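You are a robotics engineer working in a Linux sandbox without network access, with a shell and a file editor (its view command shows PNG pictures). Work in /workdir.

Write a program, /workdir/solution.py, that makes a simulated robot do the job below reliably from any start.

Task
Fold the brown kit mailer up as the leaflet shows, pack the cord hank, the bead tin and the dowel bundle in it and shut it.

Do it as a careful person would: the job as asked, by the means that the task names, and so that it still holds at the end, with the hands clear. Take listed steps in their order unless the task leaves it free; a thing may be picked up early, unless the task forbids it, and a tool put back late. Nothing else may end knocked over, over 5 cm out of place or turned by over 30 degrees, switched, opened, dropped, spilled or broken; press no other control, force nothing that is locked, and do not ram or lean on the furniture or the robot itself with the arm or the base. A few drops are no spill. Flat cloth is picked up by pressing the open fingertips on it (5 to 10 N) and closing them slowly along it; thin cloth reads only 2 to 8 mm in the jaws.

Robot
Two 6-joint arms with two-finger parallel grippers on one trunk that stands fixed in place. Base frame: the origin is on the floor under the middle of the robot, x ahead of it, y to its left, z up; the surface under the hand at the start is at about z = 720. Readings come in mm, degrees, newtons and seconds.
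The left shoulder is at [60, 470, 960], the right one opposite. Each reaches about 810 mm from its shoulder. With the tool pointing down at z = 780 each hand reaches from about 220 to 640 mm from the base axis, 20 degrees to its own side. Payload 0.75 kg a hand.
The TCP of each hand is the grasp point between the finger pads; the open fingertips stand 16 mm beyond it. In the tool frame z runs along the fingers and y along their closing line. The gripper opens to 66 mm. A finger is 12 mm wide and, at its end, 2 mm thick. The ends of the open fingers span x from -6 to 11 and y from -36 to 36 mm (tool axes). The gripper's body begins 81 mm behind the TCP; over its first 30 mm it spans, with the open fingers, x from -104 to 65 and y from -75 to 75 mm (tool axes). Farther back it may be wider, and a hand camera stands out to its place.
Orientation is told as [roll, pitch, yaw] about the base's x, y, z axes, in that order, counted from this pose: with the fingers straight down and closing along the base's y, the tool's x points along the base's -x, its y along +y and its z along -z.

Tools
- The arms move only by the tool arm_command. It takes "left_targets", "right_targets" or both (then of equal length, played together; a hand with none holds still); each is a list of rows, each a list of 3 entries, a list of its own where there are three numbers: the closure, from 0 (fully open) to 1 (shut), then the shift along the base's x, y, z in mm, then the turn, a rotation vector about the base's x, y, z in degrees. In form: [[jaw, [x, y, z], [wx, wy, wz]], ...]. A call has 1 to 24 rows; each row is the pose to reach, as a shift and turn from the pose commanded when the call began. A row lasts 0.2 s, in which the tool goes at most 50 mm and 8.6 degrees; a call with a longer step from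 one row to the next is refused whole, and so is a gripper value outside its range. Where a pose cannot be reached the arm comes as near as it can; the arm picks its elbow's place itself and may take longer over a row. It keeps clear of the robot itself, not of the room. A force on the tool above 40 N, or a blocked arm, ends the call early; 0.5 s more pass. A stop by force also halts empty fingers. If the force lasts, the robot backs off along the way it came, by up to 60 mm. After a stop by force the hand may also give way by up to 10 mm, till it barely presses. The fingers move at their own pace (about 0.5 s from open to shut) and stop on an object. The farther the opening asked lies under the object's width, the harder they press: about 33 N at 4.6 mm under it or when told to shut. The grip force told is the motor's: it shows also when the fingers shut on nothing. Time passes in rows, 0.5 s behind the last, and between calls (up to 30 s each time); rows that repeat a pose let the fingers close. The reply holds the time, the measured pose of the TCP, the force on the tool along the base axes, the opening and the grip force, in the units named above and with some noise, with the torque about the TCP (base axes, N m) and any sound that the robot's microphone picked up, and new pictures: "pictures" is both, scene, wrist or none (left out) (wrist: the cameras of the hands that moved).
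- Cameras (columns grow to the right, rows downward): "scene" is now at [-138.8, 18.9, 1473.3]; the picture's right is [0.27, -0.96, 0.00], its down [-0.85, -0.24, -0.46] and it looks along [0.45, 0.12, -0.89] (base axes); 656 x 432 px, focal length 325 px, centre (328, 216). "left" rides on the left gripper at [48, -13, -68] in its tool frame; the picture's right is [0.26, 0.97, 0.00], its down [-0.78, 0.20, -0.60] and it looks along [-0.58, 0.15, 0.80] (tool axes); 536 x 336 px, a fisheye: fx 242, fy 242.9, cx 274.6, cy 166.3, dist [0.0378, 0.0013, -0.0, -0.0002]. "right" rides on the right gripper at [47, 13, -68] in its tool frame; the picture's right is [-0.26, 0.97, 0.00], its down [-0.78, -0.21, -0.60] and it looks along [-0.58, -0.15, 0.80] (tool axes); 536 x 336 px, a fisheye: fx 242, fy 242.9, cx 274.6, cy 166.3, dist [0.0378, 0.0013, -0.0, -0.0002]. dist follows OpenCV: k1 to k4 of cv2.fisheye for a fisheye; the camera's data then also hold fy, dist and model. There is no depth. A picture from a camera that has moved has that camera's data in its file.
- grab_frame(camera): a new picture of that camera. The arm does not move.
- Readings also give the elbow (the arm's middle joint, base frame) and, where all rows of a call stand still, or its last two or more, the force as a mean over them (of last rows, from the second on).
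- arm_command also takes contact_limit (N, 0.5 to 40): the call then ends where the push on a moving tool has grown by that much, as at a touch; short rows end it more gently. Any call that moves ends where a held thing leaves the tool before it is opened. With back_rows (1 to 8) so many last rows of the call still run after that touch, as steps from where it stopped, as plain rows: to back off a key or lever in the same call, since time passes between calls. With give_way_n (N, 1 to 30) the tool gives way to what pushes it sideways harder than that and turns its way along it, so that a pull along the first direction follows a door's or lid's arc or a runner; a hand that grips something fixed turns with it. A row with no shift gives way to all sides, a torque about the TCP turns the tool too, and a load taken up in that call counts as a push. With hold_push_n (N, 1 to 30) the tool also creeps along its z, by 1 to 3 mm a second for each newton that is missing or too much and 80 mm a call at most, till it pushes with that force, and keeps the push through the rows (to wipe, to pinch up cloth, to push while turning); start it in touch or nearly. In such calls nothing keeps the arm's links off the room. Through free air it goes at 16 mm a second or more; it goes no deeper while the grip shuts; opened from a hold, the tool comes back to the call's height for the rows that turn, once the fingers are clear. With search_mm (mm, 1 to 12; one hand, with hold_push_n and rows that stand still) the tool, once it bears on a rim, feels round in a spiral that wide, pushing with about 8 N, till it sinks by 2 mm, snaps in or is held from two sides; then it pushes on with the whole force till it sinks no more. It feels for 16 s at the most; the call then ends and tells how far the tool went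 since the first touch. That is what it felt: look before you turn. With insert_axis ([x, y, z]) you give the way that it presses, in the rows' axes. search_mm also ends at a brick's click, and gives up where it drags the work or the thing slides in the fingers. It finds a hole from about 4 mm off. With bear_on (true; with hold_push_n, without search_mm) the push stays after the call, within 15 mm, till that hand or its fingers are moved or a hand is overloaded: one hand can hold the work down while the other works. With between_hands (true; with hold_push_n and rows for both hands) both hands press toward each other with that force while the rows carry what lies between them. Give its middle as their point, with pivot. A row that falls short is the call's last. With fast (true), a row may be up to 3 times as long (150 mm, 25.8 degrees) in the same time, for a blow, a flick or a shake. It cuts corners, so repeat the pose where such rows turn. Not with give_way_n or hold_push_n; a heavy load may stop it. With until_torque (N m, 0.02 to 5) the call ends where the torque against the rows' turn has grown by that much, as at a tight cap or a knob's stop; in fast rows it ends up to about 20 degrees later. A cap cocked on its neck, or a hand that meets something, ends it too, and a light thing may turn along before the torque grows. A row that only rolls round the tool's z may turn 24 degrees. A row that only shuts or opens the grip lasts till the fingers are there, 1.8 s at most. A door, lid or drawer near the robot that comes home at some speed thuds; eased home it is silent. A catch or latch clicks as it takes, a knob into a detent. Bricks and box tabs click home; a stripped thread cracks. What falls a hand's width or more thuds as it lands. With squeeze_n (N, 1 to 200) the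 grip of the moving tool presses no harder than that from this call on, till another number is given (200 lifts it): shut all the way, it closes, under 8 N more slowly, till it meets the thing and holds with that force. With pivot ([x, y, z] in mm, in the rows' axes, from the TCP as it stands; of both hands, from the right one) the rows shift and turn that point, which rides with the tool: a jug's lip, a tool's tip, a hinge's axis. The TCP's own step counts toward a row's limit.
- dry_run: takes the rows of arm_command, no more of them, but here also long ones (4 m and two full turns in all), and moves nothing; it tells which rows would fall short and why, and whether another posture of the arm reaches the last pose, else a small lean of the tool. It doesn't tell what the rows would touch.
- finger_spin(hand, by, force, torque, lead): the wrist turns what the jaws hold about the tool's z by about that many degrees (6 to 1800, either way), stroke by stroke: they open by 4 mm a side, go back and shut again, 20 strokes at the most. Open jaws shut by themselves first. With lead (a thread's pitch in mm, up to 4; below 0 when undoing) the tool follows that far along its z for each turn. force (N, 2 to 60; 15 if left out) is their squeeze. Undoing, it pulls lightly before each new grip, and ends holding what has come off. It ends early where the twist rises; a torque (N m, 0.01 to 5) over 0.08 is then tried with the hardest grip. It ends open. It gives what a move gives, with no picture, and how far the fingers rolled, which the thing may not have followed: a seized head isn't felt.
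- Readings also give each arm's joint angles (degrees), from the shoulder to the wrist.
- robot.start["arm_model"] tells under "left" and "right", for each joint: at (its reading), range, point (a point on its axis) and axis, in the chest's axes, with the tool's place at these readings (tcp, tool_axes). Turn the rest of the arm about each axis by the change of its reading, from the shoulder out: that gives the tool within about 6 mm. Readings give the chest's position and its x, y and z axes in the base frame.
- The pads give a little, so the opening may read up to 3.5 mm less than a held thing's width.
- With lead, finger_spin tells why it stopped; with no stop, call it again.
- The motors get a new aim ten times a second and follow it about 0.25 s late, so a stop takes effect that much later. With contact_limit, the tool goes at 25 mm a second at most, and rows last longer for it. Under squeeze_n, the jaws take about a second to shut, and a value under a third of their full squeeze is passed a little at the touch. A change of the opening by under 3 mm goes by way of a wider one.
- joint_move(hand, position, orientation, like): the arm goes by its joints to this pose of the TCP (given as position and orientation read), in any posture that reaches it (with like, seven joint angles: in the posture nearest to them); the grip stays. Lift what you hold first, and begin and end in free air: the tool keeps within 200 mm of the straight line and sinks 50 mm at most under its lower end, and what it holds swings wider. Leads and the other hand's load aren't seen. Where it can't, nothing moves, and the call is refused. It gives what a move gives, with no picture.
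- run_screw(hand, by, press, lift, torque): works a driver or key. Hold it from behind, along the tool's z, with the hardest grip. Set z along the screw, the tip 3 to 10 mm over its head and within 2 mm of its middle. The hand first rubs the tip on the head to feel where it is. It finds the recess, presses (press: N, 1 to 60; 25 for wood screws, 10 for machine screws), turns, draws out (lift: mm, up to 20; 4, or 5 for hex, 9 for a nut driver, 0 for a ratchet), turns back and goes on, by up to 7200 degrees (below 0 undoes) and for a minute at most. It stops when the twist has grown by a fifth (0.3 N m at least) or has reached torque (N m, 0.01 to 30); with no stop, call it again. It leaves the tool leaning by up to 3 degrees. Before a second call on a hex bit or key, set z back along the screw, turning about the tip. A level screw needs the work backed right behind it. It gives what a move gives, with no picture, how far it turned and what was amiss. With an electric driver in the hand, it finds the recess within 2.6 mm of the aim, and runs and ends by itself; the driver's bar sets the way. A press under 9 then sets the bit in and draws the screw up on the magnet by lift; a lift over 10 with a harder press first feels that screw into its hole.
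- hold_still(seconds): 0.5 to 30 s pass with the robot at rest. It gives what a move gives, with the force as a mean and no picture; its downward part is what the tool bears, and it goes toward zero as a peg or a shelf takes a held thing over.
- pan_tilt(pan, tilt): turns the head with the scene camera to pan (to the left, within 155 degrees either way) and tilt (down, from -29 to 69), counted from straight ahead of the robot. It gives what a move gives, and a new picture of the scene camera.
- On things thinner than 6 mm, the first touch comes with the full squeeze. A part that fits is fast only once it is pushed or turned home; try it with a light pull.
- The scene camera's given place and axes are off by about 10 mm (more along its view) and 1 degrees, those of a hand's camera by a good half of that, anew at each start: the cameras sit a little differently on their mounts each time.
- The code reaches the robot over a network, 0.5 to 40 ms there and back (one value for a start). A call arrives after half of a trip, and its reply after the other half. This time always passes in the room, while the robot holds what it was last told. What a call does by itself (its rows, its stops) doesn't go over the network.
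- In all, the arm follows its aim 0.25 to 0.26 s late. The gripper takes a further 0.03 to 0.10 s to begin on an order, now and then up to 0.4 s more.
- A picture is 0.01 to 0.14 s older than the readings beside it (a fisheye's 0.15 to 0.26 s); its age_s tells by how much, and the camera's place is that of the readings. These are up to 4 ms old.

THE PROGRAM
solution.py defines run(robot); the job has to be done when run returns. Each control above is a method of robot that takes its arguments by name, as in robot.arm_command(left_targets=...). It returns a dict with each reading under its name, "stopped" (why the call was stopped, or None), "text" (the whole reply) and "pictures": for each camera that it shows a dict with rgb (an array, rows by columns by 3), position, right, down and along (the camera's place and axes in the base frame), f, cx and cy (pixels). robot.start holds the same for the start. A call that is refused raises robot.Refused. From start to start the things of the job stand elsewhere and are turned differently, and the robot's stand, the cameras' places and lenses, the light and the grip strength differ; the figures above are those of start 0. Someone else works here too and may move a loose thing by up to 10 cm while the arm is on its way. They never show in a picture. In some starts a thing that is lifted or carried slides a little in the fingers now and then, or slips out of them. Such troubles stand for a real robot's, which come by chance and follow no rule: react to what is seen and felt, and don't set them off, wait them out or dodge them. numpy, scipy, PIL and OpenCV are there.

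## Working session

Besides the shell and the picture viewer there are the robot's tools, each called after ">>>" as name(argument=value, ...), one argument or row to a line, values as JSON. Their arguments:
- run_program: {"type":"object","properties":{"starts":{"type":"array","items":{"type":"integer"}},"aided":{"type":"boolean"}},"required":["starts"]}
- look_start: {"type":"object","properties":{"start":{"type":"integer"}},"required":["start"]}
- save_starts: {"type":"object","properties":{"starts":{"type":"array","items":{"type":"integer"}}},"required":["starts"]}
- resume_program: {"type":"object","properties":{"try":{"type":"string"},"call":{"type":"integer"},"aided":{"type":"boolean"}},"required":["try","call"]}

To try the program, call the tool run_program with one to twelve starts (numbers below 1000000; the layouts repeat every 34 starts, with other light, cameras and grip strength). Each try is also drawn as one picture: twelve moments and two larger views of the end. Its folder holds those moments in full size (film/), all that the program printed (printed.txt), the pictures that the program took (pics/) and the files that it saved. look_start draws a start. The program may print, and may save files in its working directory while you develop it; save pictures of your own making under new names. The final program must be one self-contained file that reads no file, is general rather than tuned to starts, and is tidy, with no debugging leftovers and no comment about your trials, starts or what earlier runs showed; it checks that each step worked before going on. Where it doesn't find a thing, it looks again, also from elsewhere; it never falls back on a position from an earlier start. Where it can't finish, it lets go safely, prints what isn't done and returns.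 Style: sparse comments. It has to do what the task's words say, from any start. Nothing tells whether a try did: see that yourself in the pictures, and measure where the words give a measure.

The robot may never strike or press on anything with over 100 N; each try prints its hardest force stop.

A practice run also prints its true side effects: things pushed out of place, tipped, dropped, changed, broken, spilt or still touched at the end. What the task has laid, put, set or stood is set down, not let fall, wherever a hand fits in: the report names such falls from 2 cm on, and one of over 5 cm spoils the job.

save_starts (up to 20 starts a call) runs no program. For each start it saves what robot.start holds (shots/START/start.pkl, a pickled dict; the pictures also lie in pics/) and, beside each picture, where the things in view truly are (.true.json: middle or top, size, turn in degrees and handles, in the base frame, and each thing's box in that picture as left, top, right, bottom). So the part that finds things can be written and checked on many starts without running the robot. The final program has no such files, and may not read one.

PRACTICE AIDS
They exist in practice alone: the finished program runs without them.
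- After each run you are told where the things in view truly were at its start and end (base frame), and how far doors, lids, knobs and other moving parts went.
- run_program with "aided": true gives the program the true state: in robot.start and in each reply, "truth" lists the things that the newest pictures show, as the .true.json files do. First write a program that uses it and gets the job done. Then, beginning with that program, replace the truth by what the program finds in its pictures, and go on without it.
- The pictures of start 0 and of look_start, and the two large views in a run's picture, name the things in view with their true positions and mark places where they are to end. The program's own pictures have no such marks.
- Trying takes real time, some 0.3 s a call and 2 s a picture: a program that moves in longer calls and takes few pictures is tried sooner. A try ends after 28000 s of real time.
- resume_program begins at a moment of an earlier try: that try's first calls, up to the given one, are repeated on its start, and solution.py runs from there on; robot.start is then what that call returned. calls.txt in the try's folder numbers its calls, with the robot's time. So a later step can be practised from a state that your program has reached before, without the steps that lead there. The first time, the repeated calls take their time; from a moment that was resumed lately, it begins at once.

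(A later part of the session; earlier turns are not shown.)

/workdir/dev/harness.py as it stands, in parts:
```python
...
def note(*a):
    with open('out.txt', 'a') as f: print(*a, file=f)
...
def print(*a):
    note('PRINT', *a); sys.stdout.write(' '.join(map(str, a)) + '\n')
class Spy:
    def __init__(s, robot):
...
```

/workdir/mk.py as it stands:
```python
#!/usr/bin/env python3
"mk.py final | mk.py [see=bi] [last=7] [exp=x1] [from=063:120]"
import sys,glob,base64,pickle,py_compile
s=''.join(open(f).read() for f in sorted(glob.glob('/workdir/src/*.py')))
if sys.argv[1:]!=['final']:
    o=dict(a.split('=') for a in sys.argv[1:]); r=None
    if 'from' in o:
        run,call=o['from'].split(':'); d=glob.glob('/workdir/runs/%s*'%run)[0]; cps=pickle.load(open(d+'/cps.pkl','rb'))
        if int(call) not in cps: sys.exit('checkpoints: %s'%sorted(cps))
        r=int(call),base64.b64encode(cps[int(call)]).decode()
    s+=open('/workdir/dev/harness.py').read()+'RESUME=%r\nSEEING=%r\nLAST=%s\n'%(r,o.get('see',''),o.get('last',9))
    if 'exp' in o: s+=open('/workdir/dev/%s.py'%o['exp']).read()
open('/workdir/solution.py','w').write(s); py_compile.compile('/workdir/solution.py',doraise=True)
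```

>>> run_program(
  starts=[15,30,1],
  aided=true,
)

```text
start 15: the program crashed; ended at 0 s after 0 calls; force stops 0; side effects: none; picture: runs/063_start15/film.png
truly, at the start (base frame, mm): brown kit mailer middle [263.0, -130.0, 721.0], turned -108.0 degrees; cord hank middle [404.0, 172.0, 730.0], turned -134.0 degrees; brown kit mailer inside top [267.0, -131.0, 723.0], turned -108.0 degrees; bead tin middle [480.0, 22.0, 730.0], turned 38.0 degrees; dowel bundle middle [415.0, -389.0, 728.0], turned 65.0 degrees; brown kit mailer right lid wing middle [390.0, -278.0, 721.0], turned to 0.0 degrees (shut 90.0, open 0.0); brown kit mailer left wall top middle [310.0, 18.0, 721.0], turned to 0.0 degrees (shut 90.0, open 0.0); brown kit mailer left inner wall middle [320.0, 48.0, 721.0], turned to 0.0 degrees (shut 90.0, open 0.0); brown kit mailer left outer wall middle [300.0, -13.0, 721.0], turned to -0.0 degrees (shut 90.0, open 0.0); brown kit mailer tuck flap middle [494.0, -203.0, 721.0], turned to -0.0 degrees (shut 90.0, open 0.0); brown kit mailer left front ear middle [220.0, 3.0, 721.0], turned to -0.0 degrees (shut 90.0, open 0.0); brown kit mailer lid middle [420.0, -179.0, 721.0], turned to -0.0 degrees (shut 90.0, open 0.0); brown kit mailer left back ear middle [375.0, -46.0, 721.0], turned to 0.0 degrees (shut 90.0, open 0.0); brown kit mailer right back ear middle [307.0, -263.0, 721.0], turned to 0.0 degrees (shut 90.0, open 0.0); brown kit mailer front wall middle [184.0, -105.0, 721.0], turned to 0.0 degrees (shut 90.0, open 0.0); brown kit mailer back wall middle [343.0, -155.0, 721.0], turned to -0.0 degrees (shut 90.0, open 0.0)
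truly, at the end (base frame, mm): brown kit mailer middle [263.0, -130.0, 721.0], turned -108.0 degrees; cord hank middle [404.0, 172.0, 730.0], turned -134.0 degrees; brown kit mailer inside top [267.0, -131.0, 723.0], turned -108.0 degrees; bead tin middle [480.0, 22.0, 730.0], turned 38.0 degrees; dowel bundle middle [415.0, -389.0, 728.0], turned 65.0 degrees; brown kit mailer right lid wing middle [390.0, -278.0, 721.0], turned to 0.0 degrees (shut 90.0, open 0.0); brown kit mailer left wall top middle [310.0, 18.0, 721.0], turned to 0.0 degrees (shut 90.0, open 0.0); brown kit mailer left inner wall middle [320.0, 48.0, 721.0], turned to 0.0 degrees (shut 90.0, open 0.0); brown kit mailer left outer wall middle [300.0, -13.0, 721.0], turned to -0.0 degrees (shut 90.0, open 0.0); brown kit mailer tuck flap middle [494.0, -203.0, 721.0], turned to -0.0 degrees (shut 90.0, open 0.0); brown kit mailer left front ear middle [220.0, 3.0, 721.0], turned to -0.0 degrees (shut 90.0, open 0.0); brown kit mailer lid middle [420.0, -179.0, 721.0], turned to -0.0 degrees (shut 90.0, open 0.0); brown kit mailer left back ear middle [375.0, -46.0, 721.0], turned to 0.0 degrees (shut 90.0, open 0.0); brown kit mailer right back ear middle [307.0, -263.0, 721.0], turned to 0.0 degrees (shut 90.0, open 0.0); brown kit mailer front wall middle [184.0, -105.0, 721.0], turned to 0.0 degrees (shut 90.0, open 0.0); brown kit mailer back wall middle [343.0, -155.0, 721.0], turned to -0.0 degrees (shut 90.0, open 0.0)
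truly, parts that move: brown kit mailer right lid wing turns from 90 (shut) to 0 (open) degrees: 0 at the start, 0 to 0 on the way, 0 at the end; brown kit mailer left wall top turns from 90 (shut) to 0 (open) degrees: 0 at the start, 0 to 0 on the way, 0 at the end; brown kit mailer left inner wall turns from 90 (shut) to 0 (open) degrees: 0 at the start, 0 to 0 on the way, 0 at the end; brown kit mailer left outer wall turns from 90 (shut) to 0 (open) degrees: -0 at the start, -0 to -0 on the way, -0 at the end; brown kit mailer tuck flap turns from 90 (shut) to 0 (open) degrees: -0 at the start, -0 to -0 on the way, -0 at the end; brown kit mailer left front ear turns from 90 (shut) to 0 (open) degrees: -0 at the start, -0 to -0 on the way, -0 at the end; brown kit mailer lid turns from 90 (shut) to 0 (open) degrees: -0 at the start, -0 to -0 on the way, -0 at the end; brown kit mailer left back ear turns from 90 (shut) to 0 (open) degrees: 0 at the start, 0 to 0 on the way, 0 at the end
Traceback (most recent call last):
  File "solution.py", line 1469, in run
    note('== %s  call %d clock %.0f real %.0f' % (Job.STEPS[J.stage][0], spy.n, spy.clock, time.time() - t0))
    ~~~~^^^^^^^^^^^^^^^^^^^^^^^^^^^^^^^^^^^^^^^^^^^^^^^^^^^^^^^^^^^^^^^^^^^^^^^^^^^^^^^^^^^^^^^^^^^^^^^^^^^^^
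  File "solution.py", line 1360, in note
    with open('out.txt', 'a') as f: print(*a, file=f)
                                    ~~~~~^^^^^^^^^^^^
TypeError: print() got an unexpected keyword argument 'file'

During handling of the above exception, another exception occurred:

Traceback (most recent call last):
  File "solution.py", line 1474, in run
    except Exception: note(traceback.format_exc())
                      ~~~~^^^^^^^^^^^^^^^^^^^^^^^^
  File "solution.py", line 1360, in note
    with open('out.txt', 'a') as f: print(*a, file=f)
                                    ~~~~~^^^^^^^^^^^^
TypeError: print() got an unexpected keyword argument 'file'

start 30: the program crashed; ended at 0 s after 0 calls; force stops 0; side effects: none; picture: runs/063_start30/film.png
truly, at the start (base frame, mm): brown kit mailer middle [300.0, 156.0, 721.0], turned -123.0 degrees; cord hank middle [501.0, 425.0, 730.0], turned 30.0 degrees; brown kit mailer inside top [303.0, 154.0, 723.0], turned -123.0 degrees; bead tin middle [509.0, 316.0, 730.0], turned -41.0 degrees; dowel bundle middle [479.0, -193.0, 728.0], turned 166.0 degrees; yellow cord peg middle [327.0, 467.0, 730.0], turned -90.0 degrees; green cord peg middle [492.0, 518.0, 730.0], turned -90.0 degrees; green swag cord middle [422.0, 560.0, 725.0]; brown kit mailer left inner wall middle [402.0, 313.0, 721.0], turned to 0.0 degrees (shut 90.0, open 0.0); brown kit mailer left wall top middle [384.0, 286.0, 721.0], turned to 0.0 degrees (shut 90.0, open 0.0); yellow cord peg middle [327.0, 603.0, 730.0], turned -90.0 degrees; brown kit mailer left front ear middle [294.0, 296.0, 721.0], turned to -0.0 degrees (shut 90.0, open 0.0); yellow swag cord middle [239.0, 535.0, 724.0]; brown kit mailer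 left outer wall middle [367.0, 259.0, 721.0], turned to -0.0 degrees (shut 90.0, open 0.0); green cord peg middle [492.0, 602.0, 730.0], turned -90.0 degrees; brown kit mailer right back ear middle [307.0, 17.0, 721.0], turned to 0.0 degrees (shut 90.0, open 0.0)
truly, at the end (base frame, mm): brown kit mailer middle [300.0, 156.0, 721.0], turned -123.0 degrees; cord hank middle [501.0, 425.0, 730.0], turned 30.0 degrees; brown kit mailer inside top [303.0, 154.0, 723.0], turned -123.0 degrees; bead tin middle [509.0, 316.0, 730.0], turned -41.0 degrees; dowel bundle middle [479.0, -193.0, 728.0], turned 166.0 degrees; yellow cord peg middle [327.0, 467.0, 730.0], turned -90.0 degrees; green cord peg middle [492.0, 518.0, 730.0], turned -90.0 degrees; green swag cord middle [422.0, 560.0, 725.0]; brown kit mailer left inner wall middle [402.0, 313.0, 721.0], turned to 0.0 degrees (shut 90.0, open 0.0); brown kit mailer left wall top middle [384.0, 286.0, 721.0], turned to 0.0 degrees (shut 90.0, open 0.0); yellow cord peg middle [327.0, 603.0, 730.0], turned -90.0 degrees; brown kit mailer left front ear middle [294.0, 296.0, 721.0], turned to -0.0 degrees (shut 90.0, open 0.0); yellow swag cord middle [239.0, 535.0, 724.0]; brown kit mailer left outer wall middle [367.0, 259.0, 721.0], turned to -0.0 degrees (shut 90.0, open 0.0); green cord peg middle [492.0, 602.0, 730.0], turned -90.0 degrees; brown kit mailer right back ear middle [307.0, 17.0, 721.0], turned to 0.0 degrees (shut 90.0, open 0.0)
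truly, parts that move: brown kit mailer left inner wall turns from 90 (shut) to 0 (open) degrees: 0 at the start, 0 to 0 on the way, 0 at the end; brown kit mailer left wall top turns from 90 (shut) to 0 (open) degrees: 0 at the start, 0 to 0 on the way, 0 at the end; brown kit mailer left front ear turns from 90 (shut) to 0 (open) degrees: -0 at the start, -0 to -0 on the way, -0 at the end; brown kit mailer left outer wall turns from 90 (shut) to 0 (open) degrees: -0 at the start, -0 to -0 on the way, -0 at the end; brown kit mailer right back ear turns from 90 (shut) to 0 (open) degrees: 0 at the start, 0 to 0 on the way, 0 at the end
Traceback (most recent call last):
  File "solution.py", line 1469, in run
    note('== %s  call %d clock %.0f real %.0f' % (Job.STEPS[J.stage][0], spy.n, spy.clock, time.time() - t0))
    ~~~~^^^^^^^^^^^^^^^^^^^^^^^^^^^^^^^^^^^^^^^^^^^^^^^^^^^^^^^^^^^^^^^^^^^^^^^^^^^^^^^^^^^^^^^^^^^^^^^^^^^^^
  File "solution.py", line 1360, in note
    with open('out.txt', 'a') as f: print(*a, file=f)
                                    ~~~~~^^^^^^^^^^^^
TypeError: print() got an unexpected keyword argument 'file'

During handling of the above exception, another exception occurred:

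Traceback (most recent call last):
  File "solution.py", line 1474, in run
    except Exception: note(traceback.format_exc())
                      ~~~~^^^^^^^^^^^^^^^^^^^^^^^^
  File "solution.py", line 1360, in note
    with open('out.txt', 'a') as f: print(*a, file=f)
                                    ~~~~~^^^^^^^^^^^^
TypeError: print() got an unexpected keyword argument 'file'

start 1: the program crashed; ended at 0 s after 0 calls; force stops 0; side effects: none; picture: runs/063_start1/film.png
truly, at the start (base frame, mm): brown kit mailer middle [379.0, -1.0, 721.0], turned -58.0 degrees; cord hank middle [491.0, 312.0, 730.0], turned -153.0 degrees; brown kit mailer inside top [382.0, 1.0, 723.0], turned -58.0 degrees; bead tin middle [321.0, 296.0, 730.0], turned -82.0 degrees; dowel bundle middle [547.0, -303.0, 728.0], turned 34.0 degrees; brown kit mailer left back ear middle [388.0, 139.0, 721.0], turned to 0.0 degrees (shut 90.0, open 0.0); brown kit mailer left inner wall middle [280.0, 157.0, 721.0], turned to 0.0 degrees (shut 90.0, open 0.0); brown kit mailer left wall top middle [297.0, 130.0, 721.0], turned to 0.0 degrees (shut 90.0, open 0.0); brown kit mailer front wall middle [309.0, -45.0, 721.0], turned to 0.0 degrees (shut 90.0, open 0.0); brown kit mailer left lid wing middle [464.0, 174.0, 721.0], turned to 0.0 degrees (shut 90.0, open 0.0); brown kit mailer left outer wall middle [314.0, 103.0, 721.0], turned to -0.0 degrees (shut 90.0, open 0.0); brown kit mailer right front ear middle [370.0, -140.0, 721.0], turned to -0.0 degrees (shut 90.0, open 0.0); brown kit mailer left front ear middle [249.0, 52.0, 721.0], turned to -0.0 degrees (shut 90.0, open 0.0); brown kit mailer back wall middle [449.0, 43.0, 721.0], turned to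 -0.0 degrees (shut 90.0, open 0.0); brown kit mailer right outer wall middle [444.0, -105.0, 721.0], turned to -0.0 degrees (shut 90.0, open 0.0); brown kit mailer lid middle [518.0, 87.0, 721.0], turned to -0.0 degrees (shut 90.0, open 0.0)
truly, at the end (base frame, mm): brown kit mailer middle [379.0, -1.0, 721.0], turned -58.0 degrees; cord hank middle [491.0, 312.0, 730.0], turned -153.0 degrees; brown kit mailer inside top [382.0, 1.0, 723.0], turned -58.0 degrees; bead tin middle [321.0, 296.0, 730.0], turned -82.0 degrees; dowel bundle middle [547.0, -303.0, 728.0], turned 34.0 degrees; brown kit mailer left back ear middle [388.0, 139.0, 721.0], turned to 0.0 degrees (shut 90.0, open 0.0); brown kit mailer left inner wall middle [280.0, 157.0, 721.0], turned to 0.0 degrees (shut 90.0, open 0.0); brown kit mailer left wall top middle [297.0, 130.0, 721.0], turned to 0.0 degrees (shut 90.0, open 0.0); brown kit mailer front wall middle [309.0, -45.0, 721.0], turned to 0.0 degrees (shut 90.0, open 0.0); brown kit mailer left lid wing middle [464.0, 174.0, 721.0], turned to 0.0 degrees (shut 90.0, open 0.0); brown kit mailer left outer wall middle [314.0, 103.0, 721.0], turned to -0.0 degrees (shut 90.0, open 0.0); brown kit mailer right front ear middle [370.0, -140.0, 721.0], turned to -0.0 degrees (shut 90.0, open 0.0); brown kit mailer left front ear middle [249.0, 52.0, 721.0], turned to -0.0 degrees (shut 90.0, open 0.0); brown kit mailer back wall middle [449.0, 43.0, 721.0], turned to -0.0 degrees (shut 90.0, open 0.0); brown kit mailer right outer wall middle [444.0, -105.0, 721.0], turned to -0.0 degrees (shut 90.0, open 0.0); brown kit mailer lid middle [518.0, 87.0, 721.0], turned to -0.0 degrees (shut 90.0, open 0.0)
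truly, parts that move: brown kit mailer left back ear turns from 90 (shut) to 0 (open) degrees: 0 at the start, 0 to 0 on the way, 0 at the end; brown kit mailer left inner wall turns from 90 (shut) to 0 (open) degrees: 0 at the start, 0 to 0 on the way, 0 at the end; brown kit mailer left wall top turns from 90 (shut) to 0 (open) degrees: 0 at the start, 0 to 0 on the way, 0 at the end; brown kit mailer front wall turns from 90 (shut) to 0 (open) degrees: 0 at the start, 0 to 0 on the way, 0 at the end; brown kit mailer left lid wing turns from 90 (shut) to 0 (open) degrees: 0 at the start, 0 to 0 on the way, 0 at the end; brown kit mailer left outer wall turns from 90 (shut) to 0 (open) degrees: -0 at the start, -0 to -0 on the way, -0 at the end; brown kit mailer right front ear turns from 90 (shut) to 0 (open) degrees: -0 at the start, -0 to -0 on the way, -0 at the end; brown kit mailer left front ear turns from 90 (shut) to 0 (open) degrees: -0 at the start, -0 to -0 on the way, -0 at the end
Traceback (most recent call last):
  File "solution.py", line 1469, in run
    note('== %s  call %d clock %.0f real %.0f' % (Job.STEPS[J.stage][0], spy.n, spy.clock, time.time() - t0))
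    ~~~~^^^^^^^^^^^^^^^^^^^^^^^^^^^^^^^^^^^^^^^^^^^^^^^^^^^^^^^^^^^^^^^^^^^^^^^^^^^^^^^^^^^^^^^^^^^^^^^^^^^^^
  File "solution.py", line 1360, in note
    with open('out.txt', 'a') as f: print(*a, file=f)
                                    ~~~~~^^^^^^^^^^^^
TypeError: print() got an unexpected keyword argument 'file'

During handling of the above exception, another exception occurred:

Traceback (most recent call last):
  File "solution.py", line 1474, in run
    except Exception: note(traceback.format_exc())
                      ~~~~^^^^^^^^^^^^^^^^^^^^^^^^
  File "solution.py", line 1360, in note
    with open('out.txt', 'a') as f: print(*a, file=f)
                                    ~~~~~^^^^^^^^^^^^
TypeError: print() got an unexpected keyword argument 'file'
```

```bash
cd /workdir; for d in runs/063*; do echo $d; sed -E 's/ +/ /g' $d/out.txt | cut -c1-190; done
```

```text
runs/063_start1
runs/063_start15
runs/063_start30
```

```bash
cd /workdir; python3 - <<'E'
s=open('dev/harness.py').read()
s=s.replace("with open('out.txt', 'a') as f: print(*a, file=f)","with open('out.txt', 'a') as f: f.write(' '.join(map(str, a)) + '\\n')")
s=s.replace("note('PRINT', *a); sys.stdout.write(' '.join(map(str, a)) + '\\n')","note('PRINT', *a)")
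open('dev/harness.py','w').write(s)
E
./mk.py; cat > tmp/smoke.py <<'E'
# replays recorded pictures through the harness as far as they go
import pickle,runpy,os,json,glob,numpy as np,cv2
from scipy.spatial.transform import Rotation
os.makedirs('/workdir/tmp/smoke',exist_ok=True); os.chdir('/workdir/tmp/smoke'); os.system('rm -f *')
G=runpy.run_path('/workdir/solution.py'); st=pickle.load(open('/workdir/shots/14/start.pkl','rb'))
class R:
    Refused=KeyError; start=st
    def __getattr__(s,k): return lambda **kw: dict(st,stopped=None,text='clock')
G['run'](R()); print(open('out.txt').read()[-1500:])
E
python3 tmp/smoke.py
```

```text
== find the mailer and the things  call 0 clock 0 real 0
calibrated [357.   11.9   0.2] shift [0. 0. 0.]
Traceback (most recent call last):
  File "/workdir/solution.py", line 1470, in run
    Job.STEPS[J.stage][1](J)
    ~~~~~~~~~~~~~~~~~~~~~^^^
  File "/workdir/solution.py", line 1264, in set_up
    self.survey(views)
    ~~~~~~~~~~~^^^^^^^
  File "/workdir/solution.py", line 1436, in survey
    for name in SIZES: s.places[name] = Frame(*s.true_place(name))
                                        ~~~~~^^^^^^^^^^^^^^^^^^^^^
TypeError: <run_path>.Frame() argument after * must be an iterable, not NoneType
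```

>>> run_program(
  starts=[15,30],
  aided=true,
)

```text
start 15: the program ran to its end; ended at 227 s after 116 calls; force stops 2, the hardest at 40 N; side effects: none; picture: runs/064_start15/film.png
truly, at the start (base frame, mm): brown kit mailer middle [263.0, -130.0, 721.0], turned -108.0 degrees; cord hank middle [404.0, 172.0, 730.0], turned -134.0 degrees; brown kit mailer inside top [267.0, -131.0, 723.0], turned -108.0 degrees; bead tin middle [480.0, 22.0, 730.0], turned 38.0 degrees; dowel bundle middle [415.0, -389.0, 728.0], turned 65.0 degrees; brown kit mailer right lid wing middle [390.0, -278.0, 721.0], turned to 0.0 degrees (shut 90.0, open 0.0); brown kit mailer left wall top middle [310.0, 18.0, 721.0], turned to 0.0 degrees (shut 90.0, open 0.0); brown kit mailer left inner wall middle [320.0, 48.0, 721.0], turned to 0.0 degrees (shut 90.0, open 0.0); brown kit mailer left outer wall middle [300.0, -13.0, 721.0], turned to -0.0 degrees (shut 90.0, open 0.0); brown kit mailer tuck flap middle [494.0, -203.0, 721.0], turned to -0.0 degrees (shut 90.0, open 0.0); brown kit mailer left front ear middle [220.0, 3.0, 721.0], turned to -0.0 degrees (shut 90.0, open 0.0); brown kit mailer lid middle [420.0, -179.0, 721.0], turned to -0.0 degrees (shut 90.0, open 0.0); brown kit mailer left back ear middle [375.0, -46.0, 721.0], turned to 0.0 degrees (shut 90.0, open 0.0); brown kit mailer right back ear middle [307.0, -263.0, 721.0], turned to 0.0 degrees (shut 90.0, open 0.0); brown kit mailer front wall middle [184.0, -105.0, 721.0], turned to 0.0 degrees (shut 90.0, open 0.0); brown kit mailer back wall middle [343.0, -155.0, 721.0], turned to -0.0 degrees (shut 90.0, open 0.0)
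truly, at the end (base frame, mm): brown kit mailer middle [316.0, -22.0, 722.0], turned -90.0 degrees; cord hank middle [406.0, 264.0, 730.0], turned -180.0 degrees; brown kit mailer inside top [320.0, -22.0, 723.0], turned -90.0 degrees; bead tin middle [506.0, 194.0, 730.0], turned 38.0 degrees; dowel bundle middle [415.0, -389.0, 728.0], turned 65.0 degrees; brown kit mailer left front ear middle [234.0, 91.0, 722.0], turned to -0.0 degrees (shut 90.0, open 0.0); brown kit mailer right front ear middle [235.0, -136.0, 722.0], turned to 0.2 degrees (shut 90.0, open 0.0); brown kit mailer right wall top middle [317.0, -177.0, 722.0], turned to 0.7 degrees (shut 90.0, open 0.0); brown kit mailer right outer wall middle [317.0, -145.0, 722.0], turned to 0.1 degrees (shut 90.0, open 0.0); brown kit mailer left wall top middle [315.0, 133.0, 722.0], turned to -0.1 degrees (shut 90.0, open 0.0); brown kit mailer left outer wall middle [315.0, 100.0, 722.0], turned to 0.1 degrees (shut 90.0, open 0.0); brown kit mailer right inner wall middle [317.0, -209.0, 722.0], turned to -0.0 degrees (shut 90.0, open 0.0); brown kit mailer left inner wall middle [315.0, 165.0, 722.0], turned to 0.2 degrees (shut 90.0, open 0.0); brown kit mailer front wall middle [233.0, -22.0, 722.0], turned to 0.2 degrees (shut 90.0, open 0.0); brown kit mailer right back ear middle [398.0, -135.0, 722.0], turned to 0.1 degrees (shut 90.0, open 0.0); yellow cord peg middle [327.0, 267.0, 730.0], turned -90.0 degrees
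truly, parts that move: brown kit mailer right lid wing turns from 90 (shut) to 0 (open) degrees: 0 at the start, 0 to 18 on the way, 11.4 at the end; brown kit mailer left wall top turns from 90 (shut) to 0 (open) degrees: 0 at the start, -0.3 to 0.7 on the way, -0.1 at the end; brown kit mailer left inner wall turns from 90 (shut) to 0 (open) degrees: 0 at the start, 0 to 0.4 on the way, 0.2 at the end; brown kit mailer left outer wall turns from 90 (shut) to 0 (open) degrees: -0 at the start, -0.1 to 0.1 on the way, 0.1 at the end; brown kit mailer tuck flap turns from 90 (shut) to 0 (open) degrees: -0 at the start, -0 to 0.1 on the way, 0.1 at the end; brown kit mailer left front ear turns from 90 (shut) to 0 (open) degrees: -0 at the start, -0 to -0 on the way, -0 at the end; brown kit mailer lid turns from 90 (shut) to 0 (open) degrees: -0 at the start, -0 to 0.1 on the way, 0 at the end; brown kit mailer left back ear turns from 90 (shut) to 0 (open) degrees: 0 at the start, 0 to 0.1 on the way, 0.1 at the end

start 30: the program ran to its end; ended at 247 s after 122 calls; force stops 1, the hardest at 40 N; side effects: none; picture: runs/064_start30/film.png
truly, at the start (base frame, mm): brown kit mailer middle [300.0, 156.0, 721.0], turned -123.0 degrees; cord hank middle [501.0, 425.0, 730.0], turned 30.0 degrees; brown kit mailer inside top [303.0, 154.0, 723.0], turned -123.0 degrees; bead tin middle [509.0, 316.0, 730.0], turned -41.0 degrees; dowel bundle middle [479.0, -193.0, 728.0], turned 166.0 degrees; yellow cord peg middle [327.0, 467.0, 730.0], turned -90.0 degrees; green cord peg middle [492.0, 518.0, 730.0], turned -90.0 degrees; green swag cord middle [422.0, 560.0, 725.0]; brown kit mailer left inner wall middle [402.0, 313.0,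 721.0], turned to 0.0 degrees (shut 90.0, open 0.0); brown kit mailer left wall top middle [384.0, 286.0, 721.0], turned to 0.0 degrees (shut 90.0, open 0.0); yellow cord peg middle [327.0, 603.0, 730.0], turned -90.0 degrees; brown kit mailer left front ear middle [294.0, 296.0, 721.0], turned to -0.0 degrees (shut 90.0, open 0.0); yellow swag cord middle [239.0, 535.0, 724.0]; brown kit mailer left outer wall middle [367.0, 259.0, 721.0], turned to -0.0 degrees (shut 90.0, open 0.0); green cord peg middle [492.0, 602.0, 730.0], turned -90.0 degrees; brown kit mailer right back ear middle [307.0, 17.0, 721.0], turned to 0.0 degrees (shut 90.0, open 0.0)
truly, at the end (base frame, mm): brown kit mailer middle [313.0, 38.0, 722.0], turned -94.0 degrees; cord hank middle [501.0, 425.0, 730.0], turned 30.0 degrees; brown kit mailer inside top [317.0, 37.0, 723.0], turned -94.0 degrees; bead tin middle [509.0, 316.0, 730.0], turned -41.0 degrees; dowel bundle middle [510.0, -233.0, 728.0], turned 90.0 degrees; brown kit mailer right front ear middle [223.0, -70.0, 722.0], turned to 0.0 degrees (shut 90.0, open 0.0); brown kit mailer left front ear middle [240.0, 157.0, 722.0], turned to 0.0 degrees (shut 90.0, open 0.0); brown kit mailer right wall top middle [302.0, -117.0, 722.0], turned to 0.8 degrees (shut 90.0, open 0.0); brown kit mailer left wall top middle [324.0, 192.0, 722.0], turned to 0.1 degrees (shut 90.0, open 0.0); brown kit mailer right outer wall middle [304.0, -85.0, 722.0], turned to 0.0 degrees (shut 90.0, open 0.0); brown kit mailer left outer wall middle [322.0, 160.0, 722.0], turned to 0.0 degrees (shut 90.0, open 0.0); brown kit mailer right inner wall middle [300.0, -149.0, 722.0], turned to -0.0 degrees (shut 90.0, open 0.0); brown kit mailer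 left inner wall middle [326.0, 224.0, 722.0], turned to 0.0 degrees (shut 90.0, open 0.0); brown kit mailer left back ear middle [401.0, 145.0, 730.0], turned to 0.1 degrees (shut 90.0, open 0.0); brown kit mailer right back ear middle [385.0, -82.0, 730.0], turned to 0.0 degrees (shut 90.0, open 0.0); brown kit mailer front wall middle [230.0, 43.0, 722.0], turned to 0.1 degrees (shut 90.0, open 0.0)
truly, parts that move: brown kit mailer left inner wall turns from 90 (shut) to 0 (open) degrees: 0 at the start, 0 to 0 on the way, 0 at the end; brown kit mailer left wall top turns from 90 (shut) to 0 (open) degrees: 0 at the start, 0 to 1.3 on the way, 0.1 at the end; brown kit mailer left front ear turns from 90 (shut) to 0 (open) degrees: -0 at the start, -0 to -0 on the way, 0 at the end; brown kit mailer left outer wall turns from 90 (shut) to 0 (open) degrees: -0 at the start, -0.1 to -0 on the way, 0 at the end; brown kit mailer right back ear turns from 90 (shut) to 0 (open) degrees: 0 at the start, 0 to 0 on the way, 0 at the end; brown kit mailer left back ear turns from 90 (shut) to 0 (open) degrees: 0 at the start, 0 to 0.1 on the way, 0.1 at the end; brown kit mailer front wall turns from 90 (shut) to 0 (open) degrees: 0 at the start, 0 to 0.1 on the way, 0.1 at the end; brown kit mailer back wall turns from 90 (shut) to 0 (open) degrees: -0 at the start, -0 to 18.7 on the way, 18.7 at the end
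```

```bash
cd /workdir; for d in runs/064*; do echo $d; sed -E 's/ +/ /g' $d/out.txt | cut -c1-190; done
```

```text
runs/064_start15
== find the mailer and the things call 0 clock 0 real 0
calibrated [ 266.5 -133.8 -18. ] shift [ 3.5 -3.8 -0. ]
== clear the table call 14 clock 41 real 55
 15 place cord hank [ 407.5 168.2 -134. ]
 31 place bead tin [483.5 18.2 38. ]
== raise the front and back walls call 46 clock 86 real 99
 !! 50 ['drag:781', 'slide_to:1253', 'raise_walls:1297'] ['stopped in row 7 (right hand): the force on the tool passed its limit at 40 N (the readings are from after the stop); the commanded
PRINT slide the mailer into place: stopped in row 7 (right hand): the force on the tool passed its limit at 40 N (the readings are from after the stop); the commanded pose is now the measure
 54 true [ 277.5 -105.8 -13. ] unseen: []
 !! 58 ['drag:781', 'slide_to:1253', 'raise_walls:1297'] ['stopped in row 6 (right hand): the force on the tool passed its limit at 40 N (the readings are from after the stop); the commanded
PRINT slide the mailer into place: stopped in row 6 (right hand): the force on the tool passed its limit at 40 N (the readings are from after the stop); the commanded pose is now the measure
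 62 true [285.5 -88.8 -10. ] unseen: []
 70 true [319.5 -26.8 -0. ] unseen: []
PRINT raise the back wall: a flap slid off the right fingertip
 91 true [319.5 -25.8 -0. ] B=-0 rW=11 unseen: []
 !! 94 ['hold:681', 'raise_back:861', 'raise_walls:1298'] ["left hand out of reach, approached as far as the arm can: row 1 (row 1: the arm would meet the robot's body; short by 24.0 mm and 
PRINT raise the back wall: an arm fell short
100 true [319.5 -25.8 -0. ] B=-0 rW=11 unseen: []
 !! 102 ['travel:674', 'hold:680', 'raise_back:861'] ["left hand out of reach, approached as far as the arm can: row 14 (row 14: the arm would meet the robot's body; short by 11.0 mm and 7.0
PRINT raise the back wall: an arm fell short
108 true [319.5 -25.8 -0. ] B=-0 rW=11 unseen: []
 !! 110 ['travel:674', 'hold:680', 'raise_back:861'] ["left hand out of reach, approached as far as the arm can: row 14 (row 14: the arm would meet the robot's body; short by 10.0 mm and 6.0
PRINT raise the back wall: an arm fell short
116 true [319.5 -25.8 -0. ] B=-0 rW=11 unseen: []
GAVE UP could not raise the back wall
runs/064_start30
== find the mailer and the things call 0 clock 0 real 0
calibrated [299.9 158.1 -32.5] shift [-0.1 2.1 0.5]
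== clear the table call 16 clock 54 real 72
 17 place dowel bundle [ 478.9 -190.9 166.5]
== raise the front and back walls call 29 clock 75 real 93
 37 true [312.9 34.1 -3.5] unseen: []
 !! 41 ['drag:781', 'slide_to:1253', 'raise_walls:1297'] ['stopped in row 3 (left hand): the force on the tool passed its limit at 40 N (the readings are from after the stop); the commanded 
PRINT slide the mailer into place: stopped in row 3 (left hand): the force on the tool passed its limit at 40 N (the readings are from after the stop); the commanded pose is now the measured
 45 true [315.9 32.1 -3.5] unseen: []
PRINT raise the back wall: a flap slid off the right fingertip
 63 true [316.9 32.1 -3.5] B=-0 rW=3 unseen: []
 !! 98 ['raise_back:873', 'raise_walls:1298'] ["right hand out of reach, approached as far as the arm can: row 17 (row 17: the arm would meet the robot's body; short by 4.0 mm and 2.0 degree
PRINT raise the back wall: an arm fell short
103 true [316.9 32.1 -3.5] B=18 rW=33 unseen: []
 !! 107 ['hold:682', 'raise_back:861', 'raise_walls:1298'] ["left hand out of reach, approached as far as the arm can: row 3 (row 3: the arm would meet the robot's body; short by 5.0 mm and 
PRINT raise the back wall: an arm fell short
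 !! 108 ['withdraw:695', 'raise_walls:1298'] ["left hand out of reach, approached as far as the arm can: row 4 (row 4: the arm would meet the robot's body; short by 20.0 mm and 0.0 degrees)"
114 true [312.9 40.1 -3.5] B=19 rW=33 unseen: []
 !! 117 ['hold:681', 'raise_back:861', 'raise_walls:1298'] ["left hand out of reach, approached as far as the arm can: row 1 (row 1: the arm would meet the robot's body; short by 12.0 mm and
PRINT raise the back wall: an arm fell short
122 true [312.9 40.1 -3.5] B=19 rW=33 unseen: []
GAVE UP could not raise the back wall
```

```bash
cd /workdir; dev/lg.py 064_start15 47 95 'rW|B' | cut -c1-210; dev/lg.py 064_start30 30 99 'rW|B' | cut -c1-190 | grep -v "observe\|look_down"
```

```text
47 travel:674 L(-2 152 40.8)e(-2 2 -4)f(-3 2 3)g0 R(37 -124 44.9)e(2 1 -0)f(0 0 1)g0 box 263 -130 721 -18/0
48 drag:774 L(2 150 11.6)e(2 0 2)f(-7 5 3)g0 R(36 -123 9.3)e(1 2 -1)f(-2 -4 3)g0 box 263 -130 721 -18/0
49 drag:775 L(2 149 2.6)e(2 -1 -0)f(-3 4 14)g0 R(36 -123 3.5)e(1 2 1)f(-2 -4 15)g0 box 263 -130 722 -18/0
50 drag:781 L(-6 59 5.7)e(-8 -91 3)f(-5 6 3)g0 R(-34 -213 5.2)e(-70 -90 2)f(2 2 1)g0 box 274 -102 722 -13/0 stopped in row 7 (right hand): the force on the tool passed its limit at 40 N (the readings are from a
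51 withdraw:695 L(4 167 72.9)e(2 -3 1)f(8 -6 -6)g0 box 274 -102 722 -13/0
52 withdraw:695 R(38 -145 74.7)e(3 -0 3)f(5 5 -7)g0 box 274 -102 722 -13/0
53 travel:674 L(-73 140 181.1)e(2 -3 4)f(6 -6 -3)g66 R(-75 -145 182.0)e(0 -2 5)f(3 7 1)g66 box 274 -102 722 -13/0
54 look_down:703 box 274 -102 722 -13/0
55 travel:674 L(2 148 48.6)e(2 -2 4)f(-7 5 3)g0 R(87 -115 45.1)e(2 -3 0)f(-4 -5 3)g0 box 274 -102 722 -13/0
56 drag:774 L(-2 150 11.2)e(-2 -0 1)f(-5 4 4)g0 R(87 -113 10.3)e(2 -1 0)f(-5 -4 4)g0 box 274 -102 722 -13/0
57 drag:775 L(0 150 2.4)e(0 0 -1)f(-6 5 16)g0 R(88 -111 3.6)e(3 1 1)f(1 -1 11)g0 box 274 -102 722 -13/0
58 drag:781 L(-7 81 5.3)e(-8 -69 2)f(-5 5 4)g0 R(36 -193 4.8)e(-52 -82 2)f(3 2 -0)g0 box 282 -84 722 -10/0 stopped in row 6 (right hand): the force on the tool passed its limit at 40 N (the readings are from af
59 withdraw:695 L(3 170 72.5)e(3 -3 1)f(5 -6 -6)g0 box 282 -85 722 -10/0
60 withdraw:695 R(90 -135 74.4)e(3 -0 4)f(6 5 -6)g0 box 282 -85 722 -10/0
61 travel:674 L(-73 139 178.7)e(2 -4 2)f(6 -6 -2)g66 R(-72 -143 184.6)e(3 0 8)f(3 8 -2)g66 box 282 -85 722 -10/0
62 look_down:703 box 282 -85 722 -10/0
63 travel:674 L(1 149 49.2)e(1 -1 4)f(-5 5 3)g0 R(85 -115 44.2)e(0 -3 -1)f(-5 -5 4)g0 box 282 -85 722 -10/0
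64 drag:774 L(0 149 11.5)e(0 -1 2)f(-4 3 4)g0 R(84 -112 9.4)e(-1 -0 -1)f(-4 -3 4)g0 box 282 -85 722 -10/0
65 drag:775 L(1 151 2.2)e(1 1 -1)f(-2 2 12)g0 R(84 -111 3.3)e(-1 1 0)f(-6 -5 18)g0 box 282 -85 722 -10/0
66 drag:781 L(-2 151 2.4)e(-4 0 -1)f(4 -6 -1)g0 R(86 -119 3.0)e(2 -7 0)f(-9 -11 23)g0 box 316 -24 722 0/0
67 drag:781 L(-3 150 2.5)e(-4 -1 -0)f(3 -6 -2)g0 R(88 -119 3.2)e(4 -8 0)f(-7 -10 22)g0 box 316 -23 722 0/0
68 drag:791 L(0 156 32.7)e(0 1 0)f(5 -5 -7)g0 R(85 -117 28.5)e(-1 -2 -5)f(8 6 -8)g0 box 316 -23 722 0/0
69 travel:674 L(-74 142 176.6)e(1 -1 -0)f(5 -6 -3)g66 R(-77 -142 179.8)e(-2 1 3)f(6 6 -4)g66 box 316 -23 722 0/0
70 look_down:703 box 316 -23 722 0/0
71 travel:674 L(165 42 29.6)e(0 2 -2)f(-10 8 4)g0 R(173 -120 37.2)e(-3 -3 -8)f(-11 -8 2)g56 box 316 -23 722 0/0
72 hold:681 L(165 40 9.5)e(0 0 -1)f(-9 7 4)g0 box 316 -23 722 0/0
73 hold:682 L(165 40 1.8)e(-0 0 -1)f(-5 4 19)g0 box 316 -23 722 0/0
74 pry:804 R(176 -115 7.3)e(-0 1 -3)f(-10 -8 3)g56 box 316 -23 722 0/0
75 pry:804 R(174 -117 3.8)e(-2 -0 -6)f(14 9 -7)g56 box 316 -23 722 0/0
76 pry:804 R(175 -118 7.9)e(-1 -2 -2)f(6 6 -6)g56 box 316 -23 722 0/0
77 pry:804 R(178 -116 10.8)e(2 -0 1)f(5 3 -5)g56 box 316 -23 722 0/0
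78 pry:807 R(180 -115 10.9)e(4 1 4)f(0 -0 0)g56 box 316 -23 722 0/0
79 pry:807 R(181 -114 10.8)e(5 2 7)f(0 1 3)g56 box 316 -23 722 0/0
80 pry:807 R(181 -113 8.8)e(5 3 8)f(-1 -1 3)g56 box 316 -23 722 0/0
81 pry:807 R(181 -113 5.9)e(5 3 8)f(-2 -2 4)g56 box 316 -23 722 0/0
82 pry:807 R(180 -114 3.2)e(4 2 8)f(-8 -6 7)g56 box 316 -23 722 0/0
83 pry:807 R(180 -114 3.1)e(4 2 11)f(-11 -7 10)g56 box 316 -23 722 0/0
84 pry:811 R(184 -107 2.7)e(8 -13 9)f(-17 -17 14)g57 box 316 -23 722 0/0
85 pry:812 R(179 -105 3.5)e(3 2 1)f(18 4 -4)g57 box 316 -22 722 0/0
86 pry:824 R(178 -102 18.9)e(2 0 0)f(7 -6 -6)g57 box 316 -22 722 0/0 rW=18
87 pry:824 R(153 -65 33.9)e(-23 31 1)f(-3 -0 -5)g56 box 316 -22 722 0/0 rW=11
88 withdraw:695 L(164 70 58.2)e(-1 0 -7)f(11 -7 -7)g0 box 316 -22 722 0/0 rW=11
89 withdraw:695 R(153 -70 103.8)e(-1 0 -2)f(1 1 -6)g66 box 316 -22 722 0/0 rW=11
90 travel:674 L(-75 140 181.1)e(-0 -3 4)f(7 -6 -3)g66 R(-72 -141 184.8)e(3 2 8)f(7 6 -1)g66 box 316 -22 722 0/0
91 look_down:703 box 316 -22 722 0/0
92 travel:674 L(-38 52 147.4)e(-28 2 115)f(-4 6 3)g0 R(52 -109 142.6)e(-124 19 76)f(-7 -4 1)g60 box 316 -22 722 0/0 rW=11
93 travel:674 L(-4 57 31.3)e(6 7 -1)f(-2 5 4)g0 R(176 -130 63.8)e(-0 -1 -2)f(-9 -3 4)g60 box 316 -22 722 0/0 rW=11
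94 hold:681 L(-4 57 31.3)e(6 7 21)f(-1 4 4)g0 box 316 -22 722 0/0 rW=11 left hand out of reach, approached as far as the arm can: row 1 (row 1: the arm would meet the robot's body; short by 24.0 mm and 1.0 degr
95 withdraw:695 L(-14 85 96.9)e(-1 -3 4)f(3 -6 -7)g0 box 316 -22 722 0/0 rW=11
30 travel:674 L(1 151 45.2)e(1 1 0)f(1 1 4)g0 R(33 -127 41.8)e(-2 -2 -3)f(-2 13 -7)g0 box 300 156 721 -33/0
31 drag:774 L(-1 150 9.9)e(-1 -0 -0)f(-4 -0 4)g0 R(40 -124 11.8)e(5 1 2)f(2 -9 4)g0 box 300 156 721 -33/0
32 drag:775 L(-0 151 2.2)e(-0 1 -1)f(-7 -1 16)g0 R(38 -123 2.2)e(3 2 -1)f(2 -8 16)g0 box 300 156 722 -33/0
33 drag:781 L(7 154 4.0)e(7 4 1)f(4 2 6)g0 R(37 -123 2.7)e(-2 -0 -0)f(-4 -4 5)g0 box 314 32 721 -5/0
34 drag:781 L(9 156 3.9)e(10 5 1)f(8 -0 3)g0 R(36 -122 2.2)e(-3 1 -1)f(-9 -5 11)g0 box 313 32 721 -5/0
35 drag:791 L(-1 153 33.6)e(0 1 -0)f(6 -5 -7)g0 R(39 -122 32.3)e(1 2 0)f(7 7 -8)g0 box 313 32 722 -4/0
36 travel:674 L(-76 141 179.7)e(-1 -2 3)f(6 -4 -3)g66 R(-74 -141 182.6)e(1 2 6)f(6 7 -2)g66 box 313 32 722 -4/0
38 travel:674 L(-1 152 42.0)e(-1 2 -3)f(-5 3 4)g0 R(-4 -149 47.5)e(-4 1 3)f(-5 -6 4)g0 box 313 32 722 -4/0
39 drag:774 L(-1 150 12.3)e(-1 -0 2)f(-6 4 4)g0 R(-2 -150 11.1)e(-2 -0 1)f(-4 -5 4)g0 box 313 32 722 -4/0
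40 drag:775 L(0 148 3.2)e(0 -2 0)f(-4 7 21)g0 R(2 -149 2.2)e(2 1 -1)f(-3 -7 19)g0 box 313 32 721 -4/0
41 drag:781 L(10 156 6.7)e(9 7 4)f(1 -1 2)g0 R(-9 -138 2.2)e(-11 11 -1)f(-1 -2 4)g0 box 315 29 722 -4/0 stopped in row 3 (left hand): the force on the tool passed its limit at 40 N (the read
42 withdraw:695 L(3 169 74.8)e(4 -0 2)f(6 -4 -6)g0 box 316 30 722 -4/0
43 withdraw:695 R(9 -165 73.5)e(4 3 4)f(6 7 -6)g0 box 316 30 722 -4/0
44 travel:674 L(-73 143 179.9)e(2 -0 3)f(6 -5 -3)g66 R(-71 -137 182.4)e(4 6 5)f(4 7 -3)g66 box 316 30 722 -4/0
46 travel:674 L(160 40 25.8)e(-5 -0 -6)f(-12 6 3)g0 R(176 -120 46.3)e(0 -3 1)f(-11 -10 1)g56 box 316 30 722 -4/0
47 hold:681 L(166 41 9.2)e(1 1 -1)f(-9 6 4)g0 box 316 30 722 -4/0
48 hold:682 L(167 40 3.5)e(2 0 1)f(-10 6 19)g0 box 316 30 722 -4/0
49 pry:804 R(176 -115 11.5)e(-0 1 2)f(-10 -10 3)g56 box 316 30 722 -4/0
50 pry:804 R(177 -115 10.1)e(1 1 0)f(-12 -11 3)g56 box 316 30 722 -4/0
51 pry:804 R(176 -115 9.6)e(-0 1 -0)f(6 6 -2)g56 box 316 30 722 -4/0
52 pry:804 R(176 -117 8.2)e(-0 -1 -2)f(11 9 -5)g56 box 316 30 722 -4/0
53 pry:807 R(176 -118 7.0)e(-0 -2 0)f(-5 -4 3)g56 box 316 30 722 -4/0
54 pry:807 R(175 -119 1.8)e(-1 -3 -2)f(-9 -9 4)g56 box 316 30 722 -4/0
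55 pry:807 R(175 -119 1.3)e(-1 -3 0)f(-14 -12 8)g56 box 316 30 722 -4/0
56 pry:811 R(179 -105 1.3)e(3 -11 -1)f(-18 -19 9)g58 box 316 30 722 -4/0
57 pry:812 R(178 -106 2.1)e(2 -0 0)f(16 5 -1)g57 box 316 30 722 -4/0
58 pry:824 R(177 -104 11.6)e(1 -1 -6)f(3 -7 -7)g58 box 316 30 722 -4/0 rW=12
59 pry:824 R(155 -81 22.3)e(-21 18 -5)f(1 2 -6)g56 box 316 30 722 -4/0 rW=3
60 withdraw:695 L(168 72 60.6)e(1 2 -6)f(12 -6 -6)g0 box 317 30 722 -4/0 rW=3
61 withdraw:695 R(151 -80 86.3)e(1 -1 -8)f(4 6 -5)g66 box 317 30 722 -4/0 rW=3
62 travel:674 L(-73 143 181.3)e(2 0 4)f(9 -5 -2)g66 R(-75 -141 182.3)e(0 2 5)f(5 8 -2)g66 box 317 30 722 -4/0
64 travel:674 L(164 41 26.7)e(-1 1 -5)f(-11 6 4)g0 R(173 -119 38.3)e(-3 -2 -7)f(-11 -10 2)g56 box 317 30 722 -4/0 rW=3
65 hold:681 L(164 40 9.9)e(-1 -0 -0)f(-9 6 5)g0 box 317 30 722 -4/0 rW=3
66 hold:682 L(167 38 3.6)e(2 -2 1)f(4 -1 16)g0 box 317 30 722 -4/0 rW=3
67 pry:804 R(176 -118 8.6)e(0 -2 -1)f(-10 -10 3)g56 box 317 30 722 -4/0 rW=3
68 pry:804 R(177 -116 9.7)e(1 -0 -0)f(-11 -11 2)g56 box 317 30 722 -4/0 rW=3
69 pry:804 R(176 -117 7.9)e(-0 -0 -2)f(11 10 -4)g56 box 317 30 722 -4/0 rW=3
70 pry:804 R(174 -118 5.9)e(-2 -2 -4)f(14 14 -6)g56 box 317 30 722 -4/0 rW=3
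71 pry:807 R(174 -118 6.2)e(-2 -2 -1)f(-4 -5 0)g56 box 317 30 722 -4/0 rW=3
72 pry:807 R(176 -116 6.6)e(-0 0 3)f(-11 -12 4)g56 box 317 30 722 -4/0 rW=3
73 pry:807 R(177 -115 5.4)e(1 1 5)f(-8 -7 4)g56 box 317 30 722 -4/0 rW=3
74 pry:807 R(176 -116 2.5)e(-0 1 5)f(-12 -10 4)g56 box 317 30 722 -4/0 rW=3
75 pry:807 R(177 -115 1.8)e(1 1 7)f(-15 -13 9)g56 box 317 30 722 -4/0 rW=3
76 pry:811 R(182 -105 1.6)e(6 -10 5)f(-17 -20 11)g58 box 318 29 722 -4/0 rW=3
77 pry:812 R(177 -105 2.0)e(1 -0 0)f(18 7 -7)g57 box 318 30 722 -4/0 rW=4
78 pry:824 R(177 -101 17.7)e(1 1 0)f(4 -7 -6)g58 box 317 30 722 -4/0 rW=22
79 pry:824 R(171 -89 33.7)e(-5 6 2)f(-2 -9 -0)g57 box 317 30 722 -4/0 rW=50
80 pry:831 R(181 -110 39.6)e(5 -1 -0)f(15 14 -5)g56 box 317 30 722 -4/0 rW=24
81 raise_back:860 L(164 51 28.9)e(-1 1 -4)f(11 -7 -8)g0 box 316 31 722 -4/0 rW=24
82 travel:674 L(62 1 50.8)e(72 -49 19)f(7 -6 -8)g0 R(153 -98 73.3)e(-23 31 7)f(13 10 -5)g60 box 316 31 722 -4/0 rW=24
83 travel:674 L(-9 50 32.1)e(1 0 0)f(6 -4 -8)g0 R(177 -125 67.7)e(1 4 1)f(11 7 -6)g60 box 316 31 722 -4/0 rW=24
84 hold:681 L(-12 49 12.5)e(-2 -1 3)f(-3 5 6)g0 box 316 31 722 -4/0 rW=24
85 hold:682 L(-12 48 4.2)e(-2 -2 1)f(-9 8 25)g0 box 316 30 721 -4/0 rW=24
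86 raise_back:862 R(180 -116 35.7)e(4 4 9)f(-7 -5 5)g60 box 316 30 721 -4/0 rW=24
87 raise_back:862 R(181 -121 29.1)e(5 -1 3)f(2 1 2)g60 box 316 30 721 -4/0 rW=24
88 raise_back:862 R(179 -123 26.4)e(3 -2 0)f(4 2 0)g60 box 316 30 721 -4/0 rW=24
89 raise_back:862 R(174 -125 22.3)e(-2 -4 -4)f(7 4 -2)g60 box 316 30 721 -4/0 rW=24
90 raise_back:863 R(174 -97 21.9)e(-2 -4 -3)f(-9 -5 5)g60 box 316 30 721 -4/0 rW=24
91 raise_back:864 R(27 -96 117.3)e(-0 -8 -5)f(7 7 -5)g60 box 317 30 721 -4/0 B=18
92 raise_back:865 L(-11 48 4.1)e(-1 -2 1)f(-5 7 25)g0 R(25 -97 116.9)e(-2 -9 -5)f(4 4 -6)g60 box 317 30 721 -4/0 B=18
93 raise_back:866 R(106 -84 100.6)e(-3 -7 -2)f(-7 -4 4)g60 box 317 30 721 -4/0 B=18 rW=33
94 raise_back:868 L(-9 65 30.6)e(1 0 -0)f(4 -4 -9)g0 box 317 30 722 -4/0 B=18 rW=33
95 travel:674 L(-4 153 33.6)e(1 -2 2)f(6 -4 -8)g0 box 317 30 722 -4/0 B=18 rW=33
96 hold:681 L(-7 155 9.2)e(-2 -0 -1)f(-4 3 4)g0 box 317 30 722 -4/0 B=18 rW=33
97 hold:682 L(-4 156 3.1)e(1 1 0)f(-2 2 22)g0 box 317 30 722 -4/0 B=18 rW=33
98 raise_back:873 R(-53 -113 69.7)e(19 -7 35)f(0 2 4)g60 box 317 30 722 -4/0 right hand out of reach, approached as far as the arm can: row 17 (row 17: the arm would meet the robot's body; s
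99 withdraw:695 L(-4 183 70.0)e(0 -3 3)f(6 -4 -6)g0 box 317 30 722 -4/0
```

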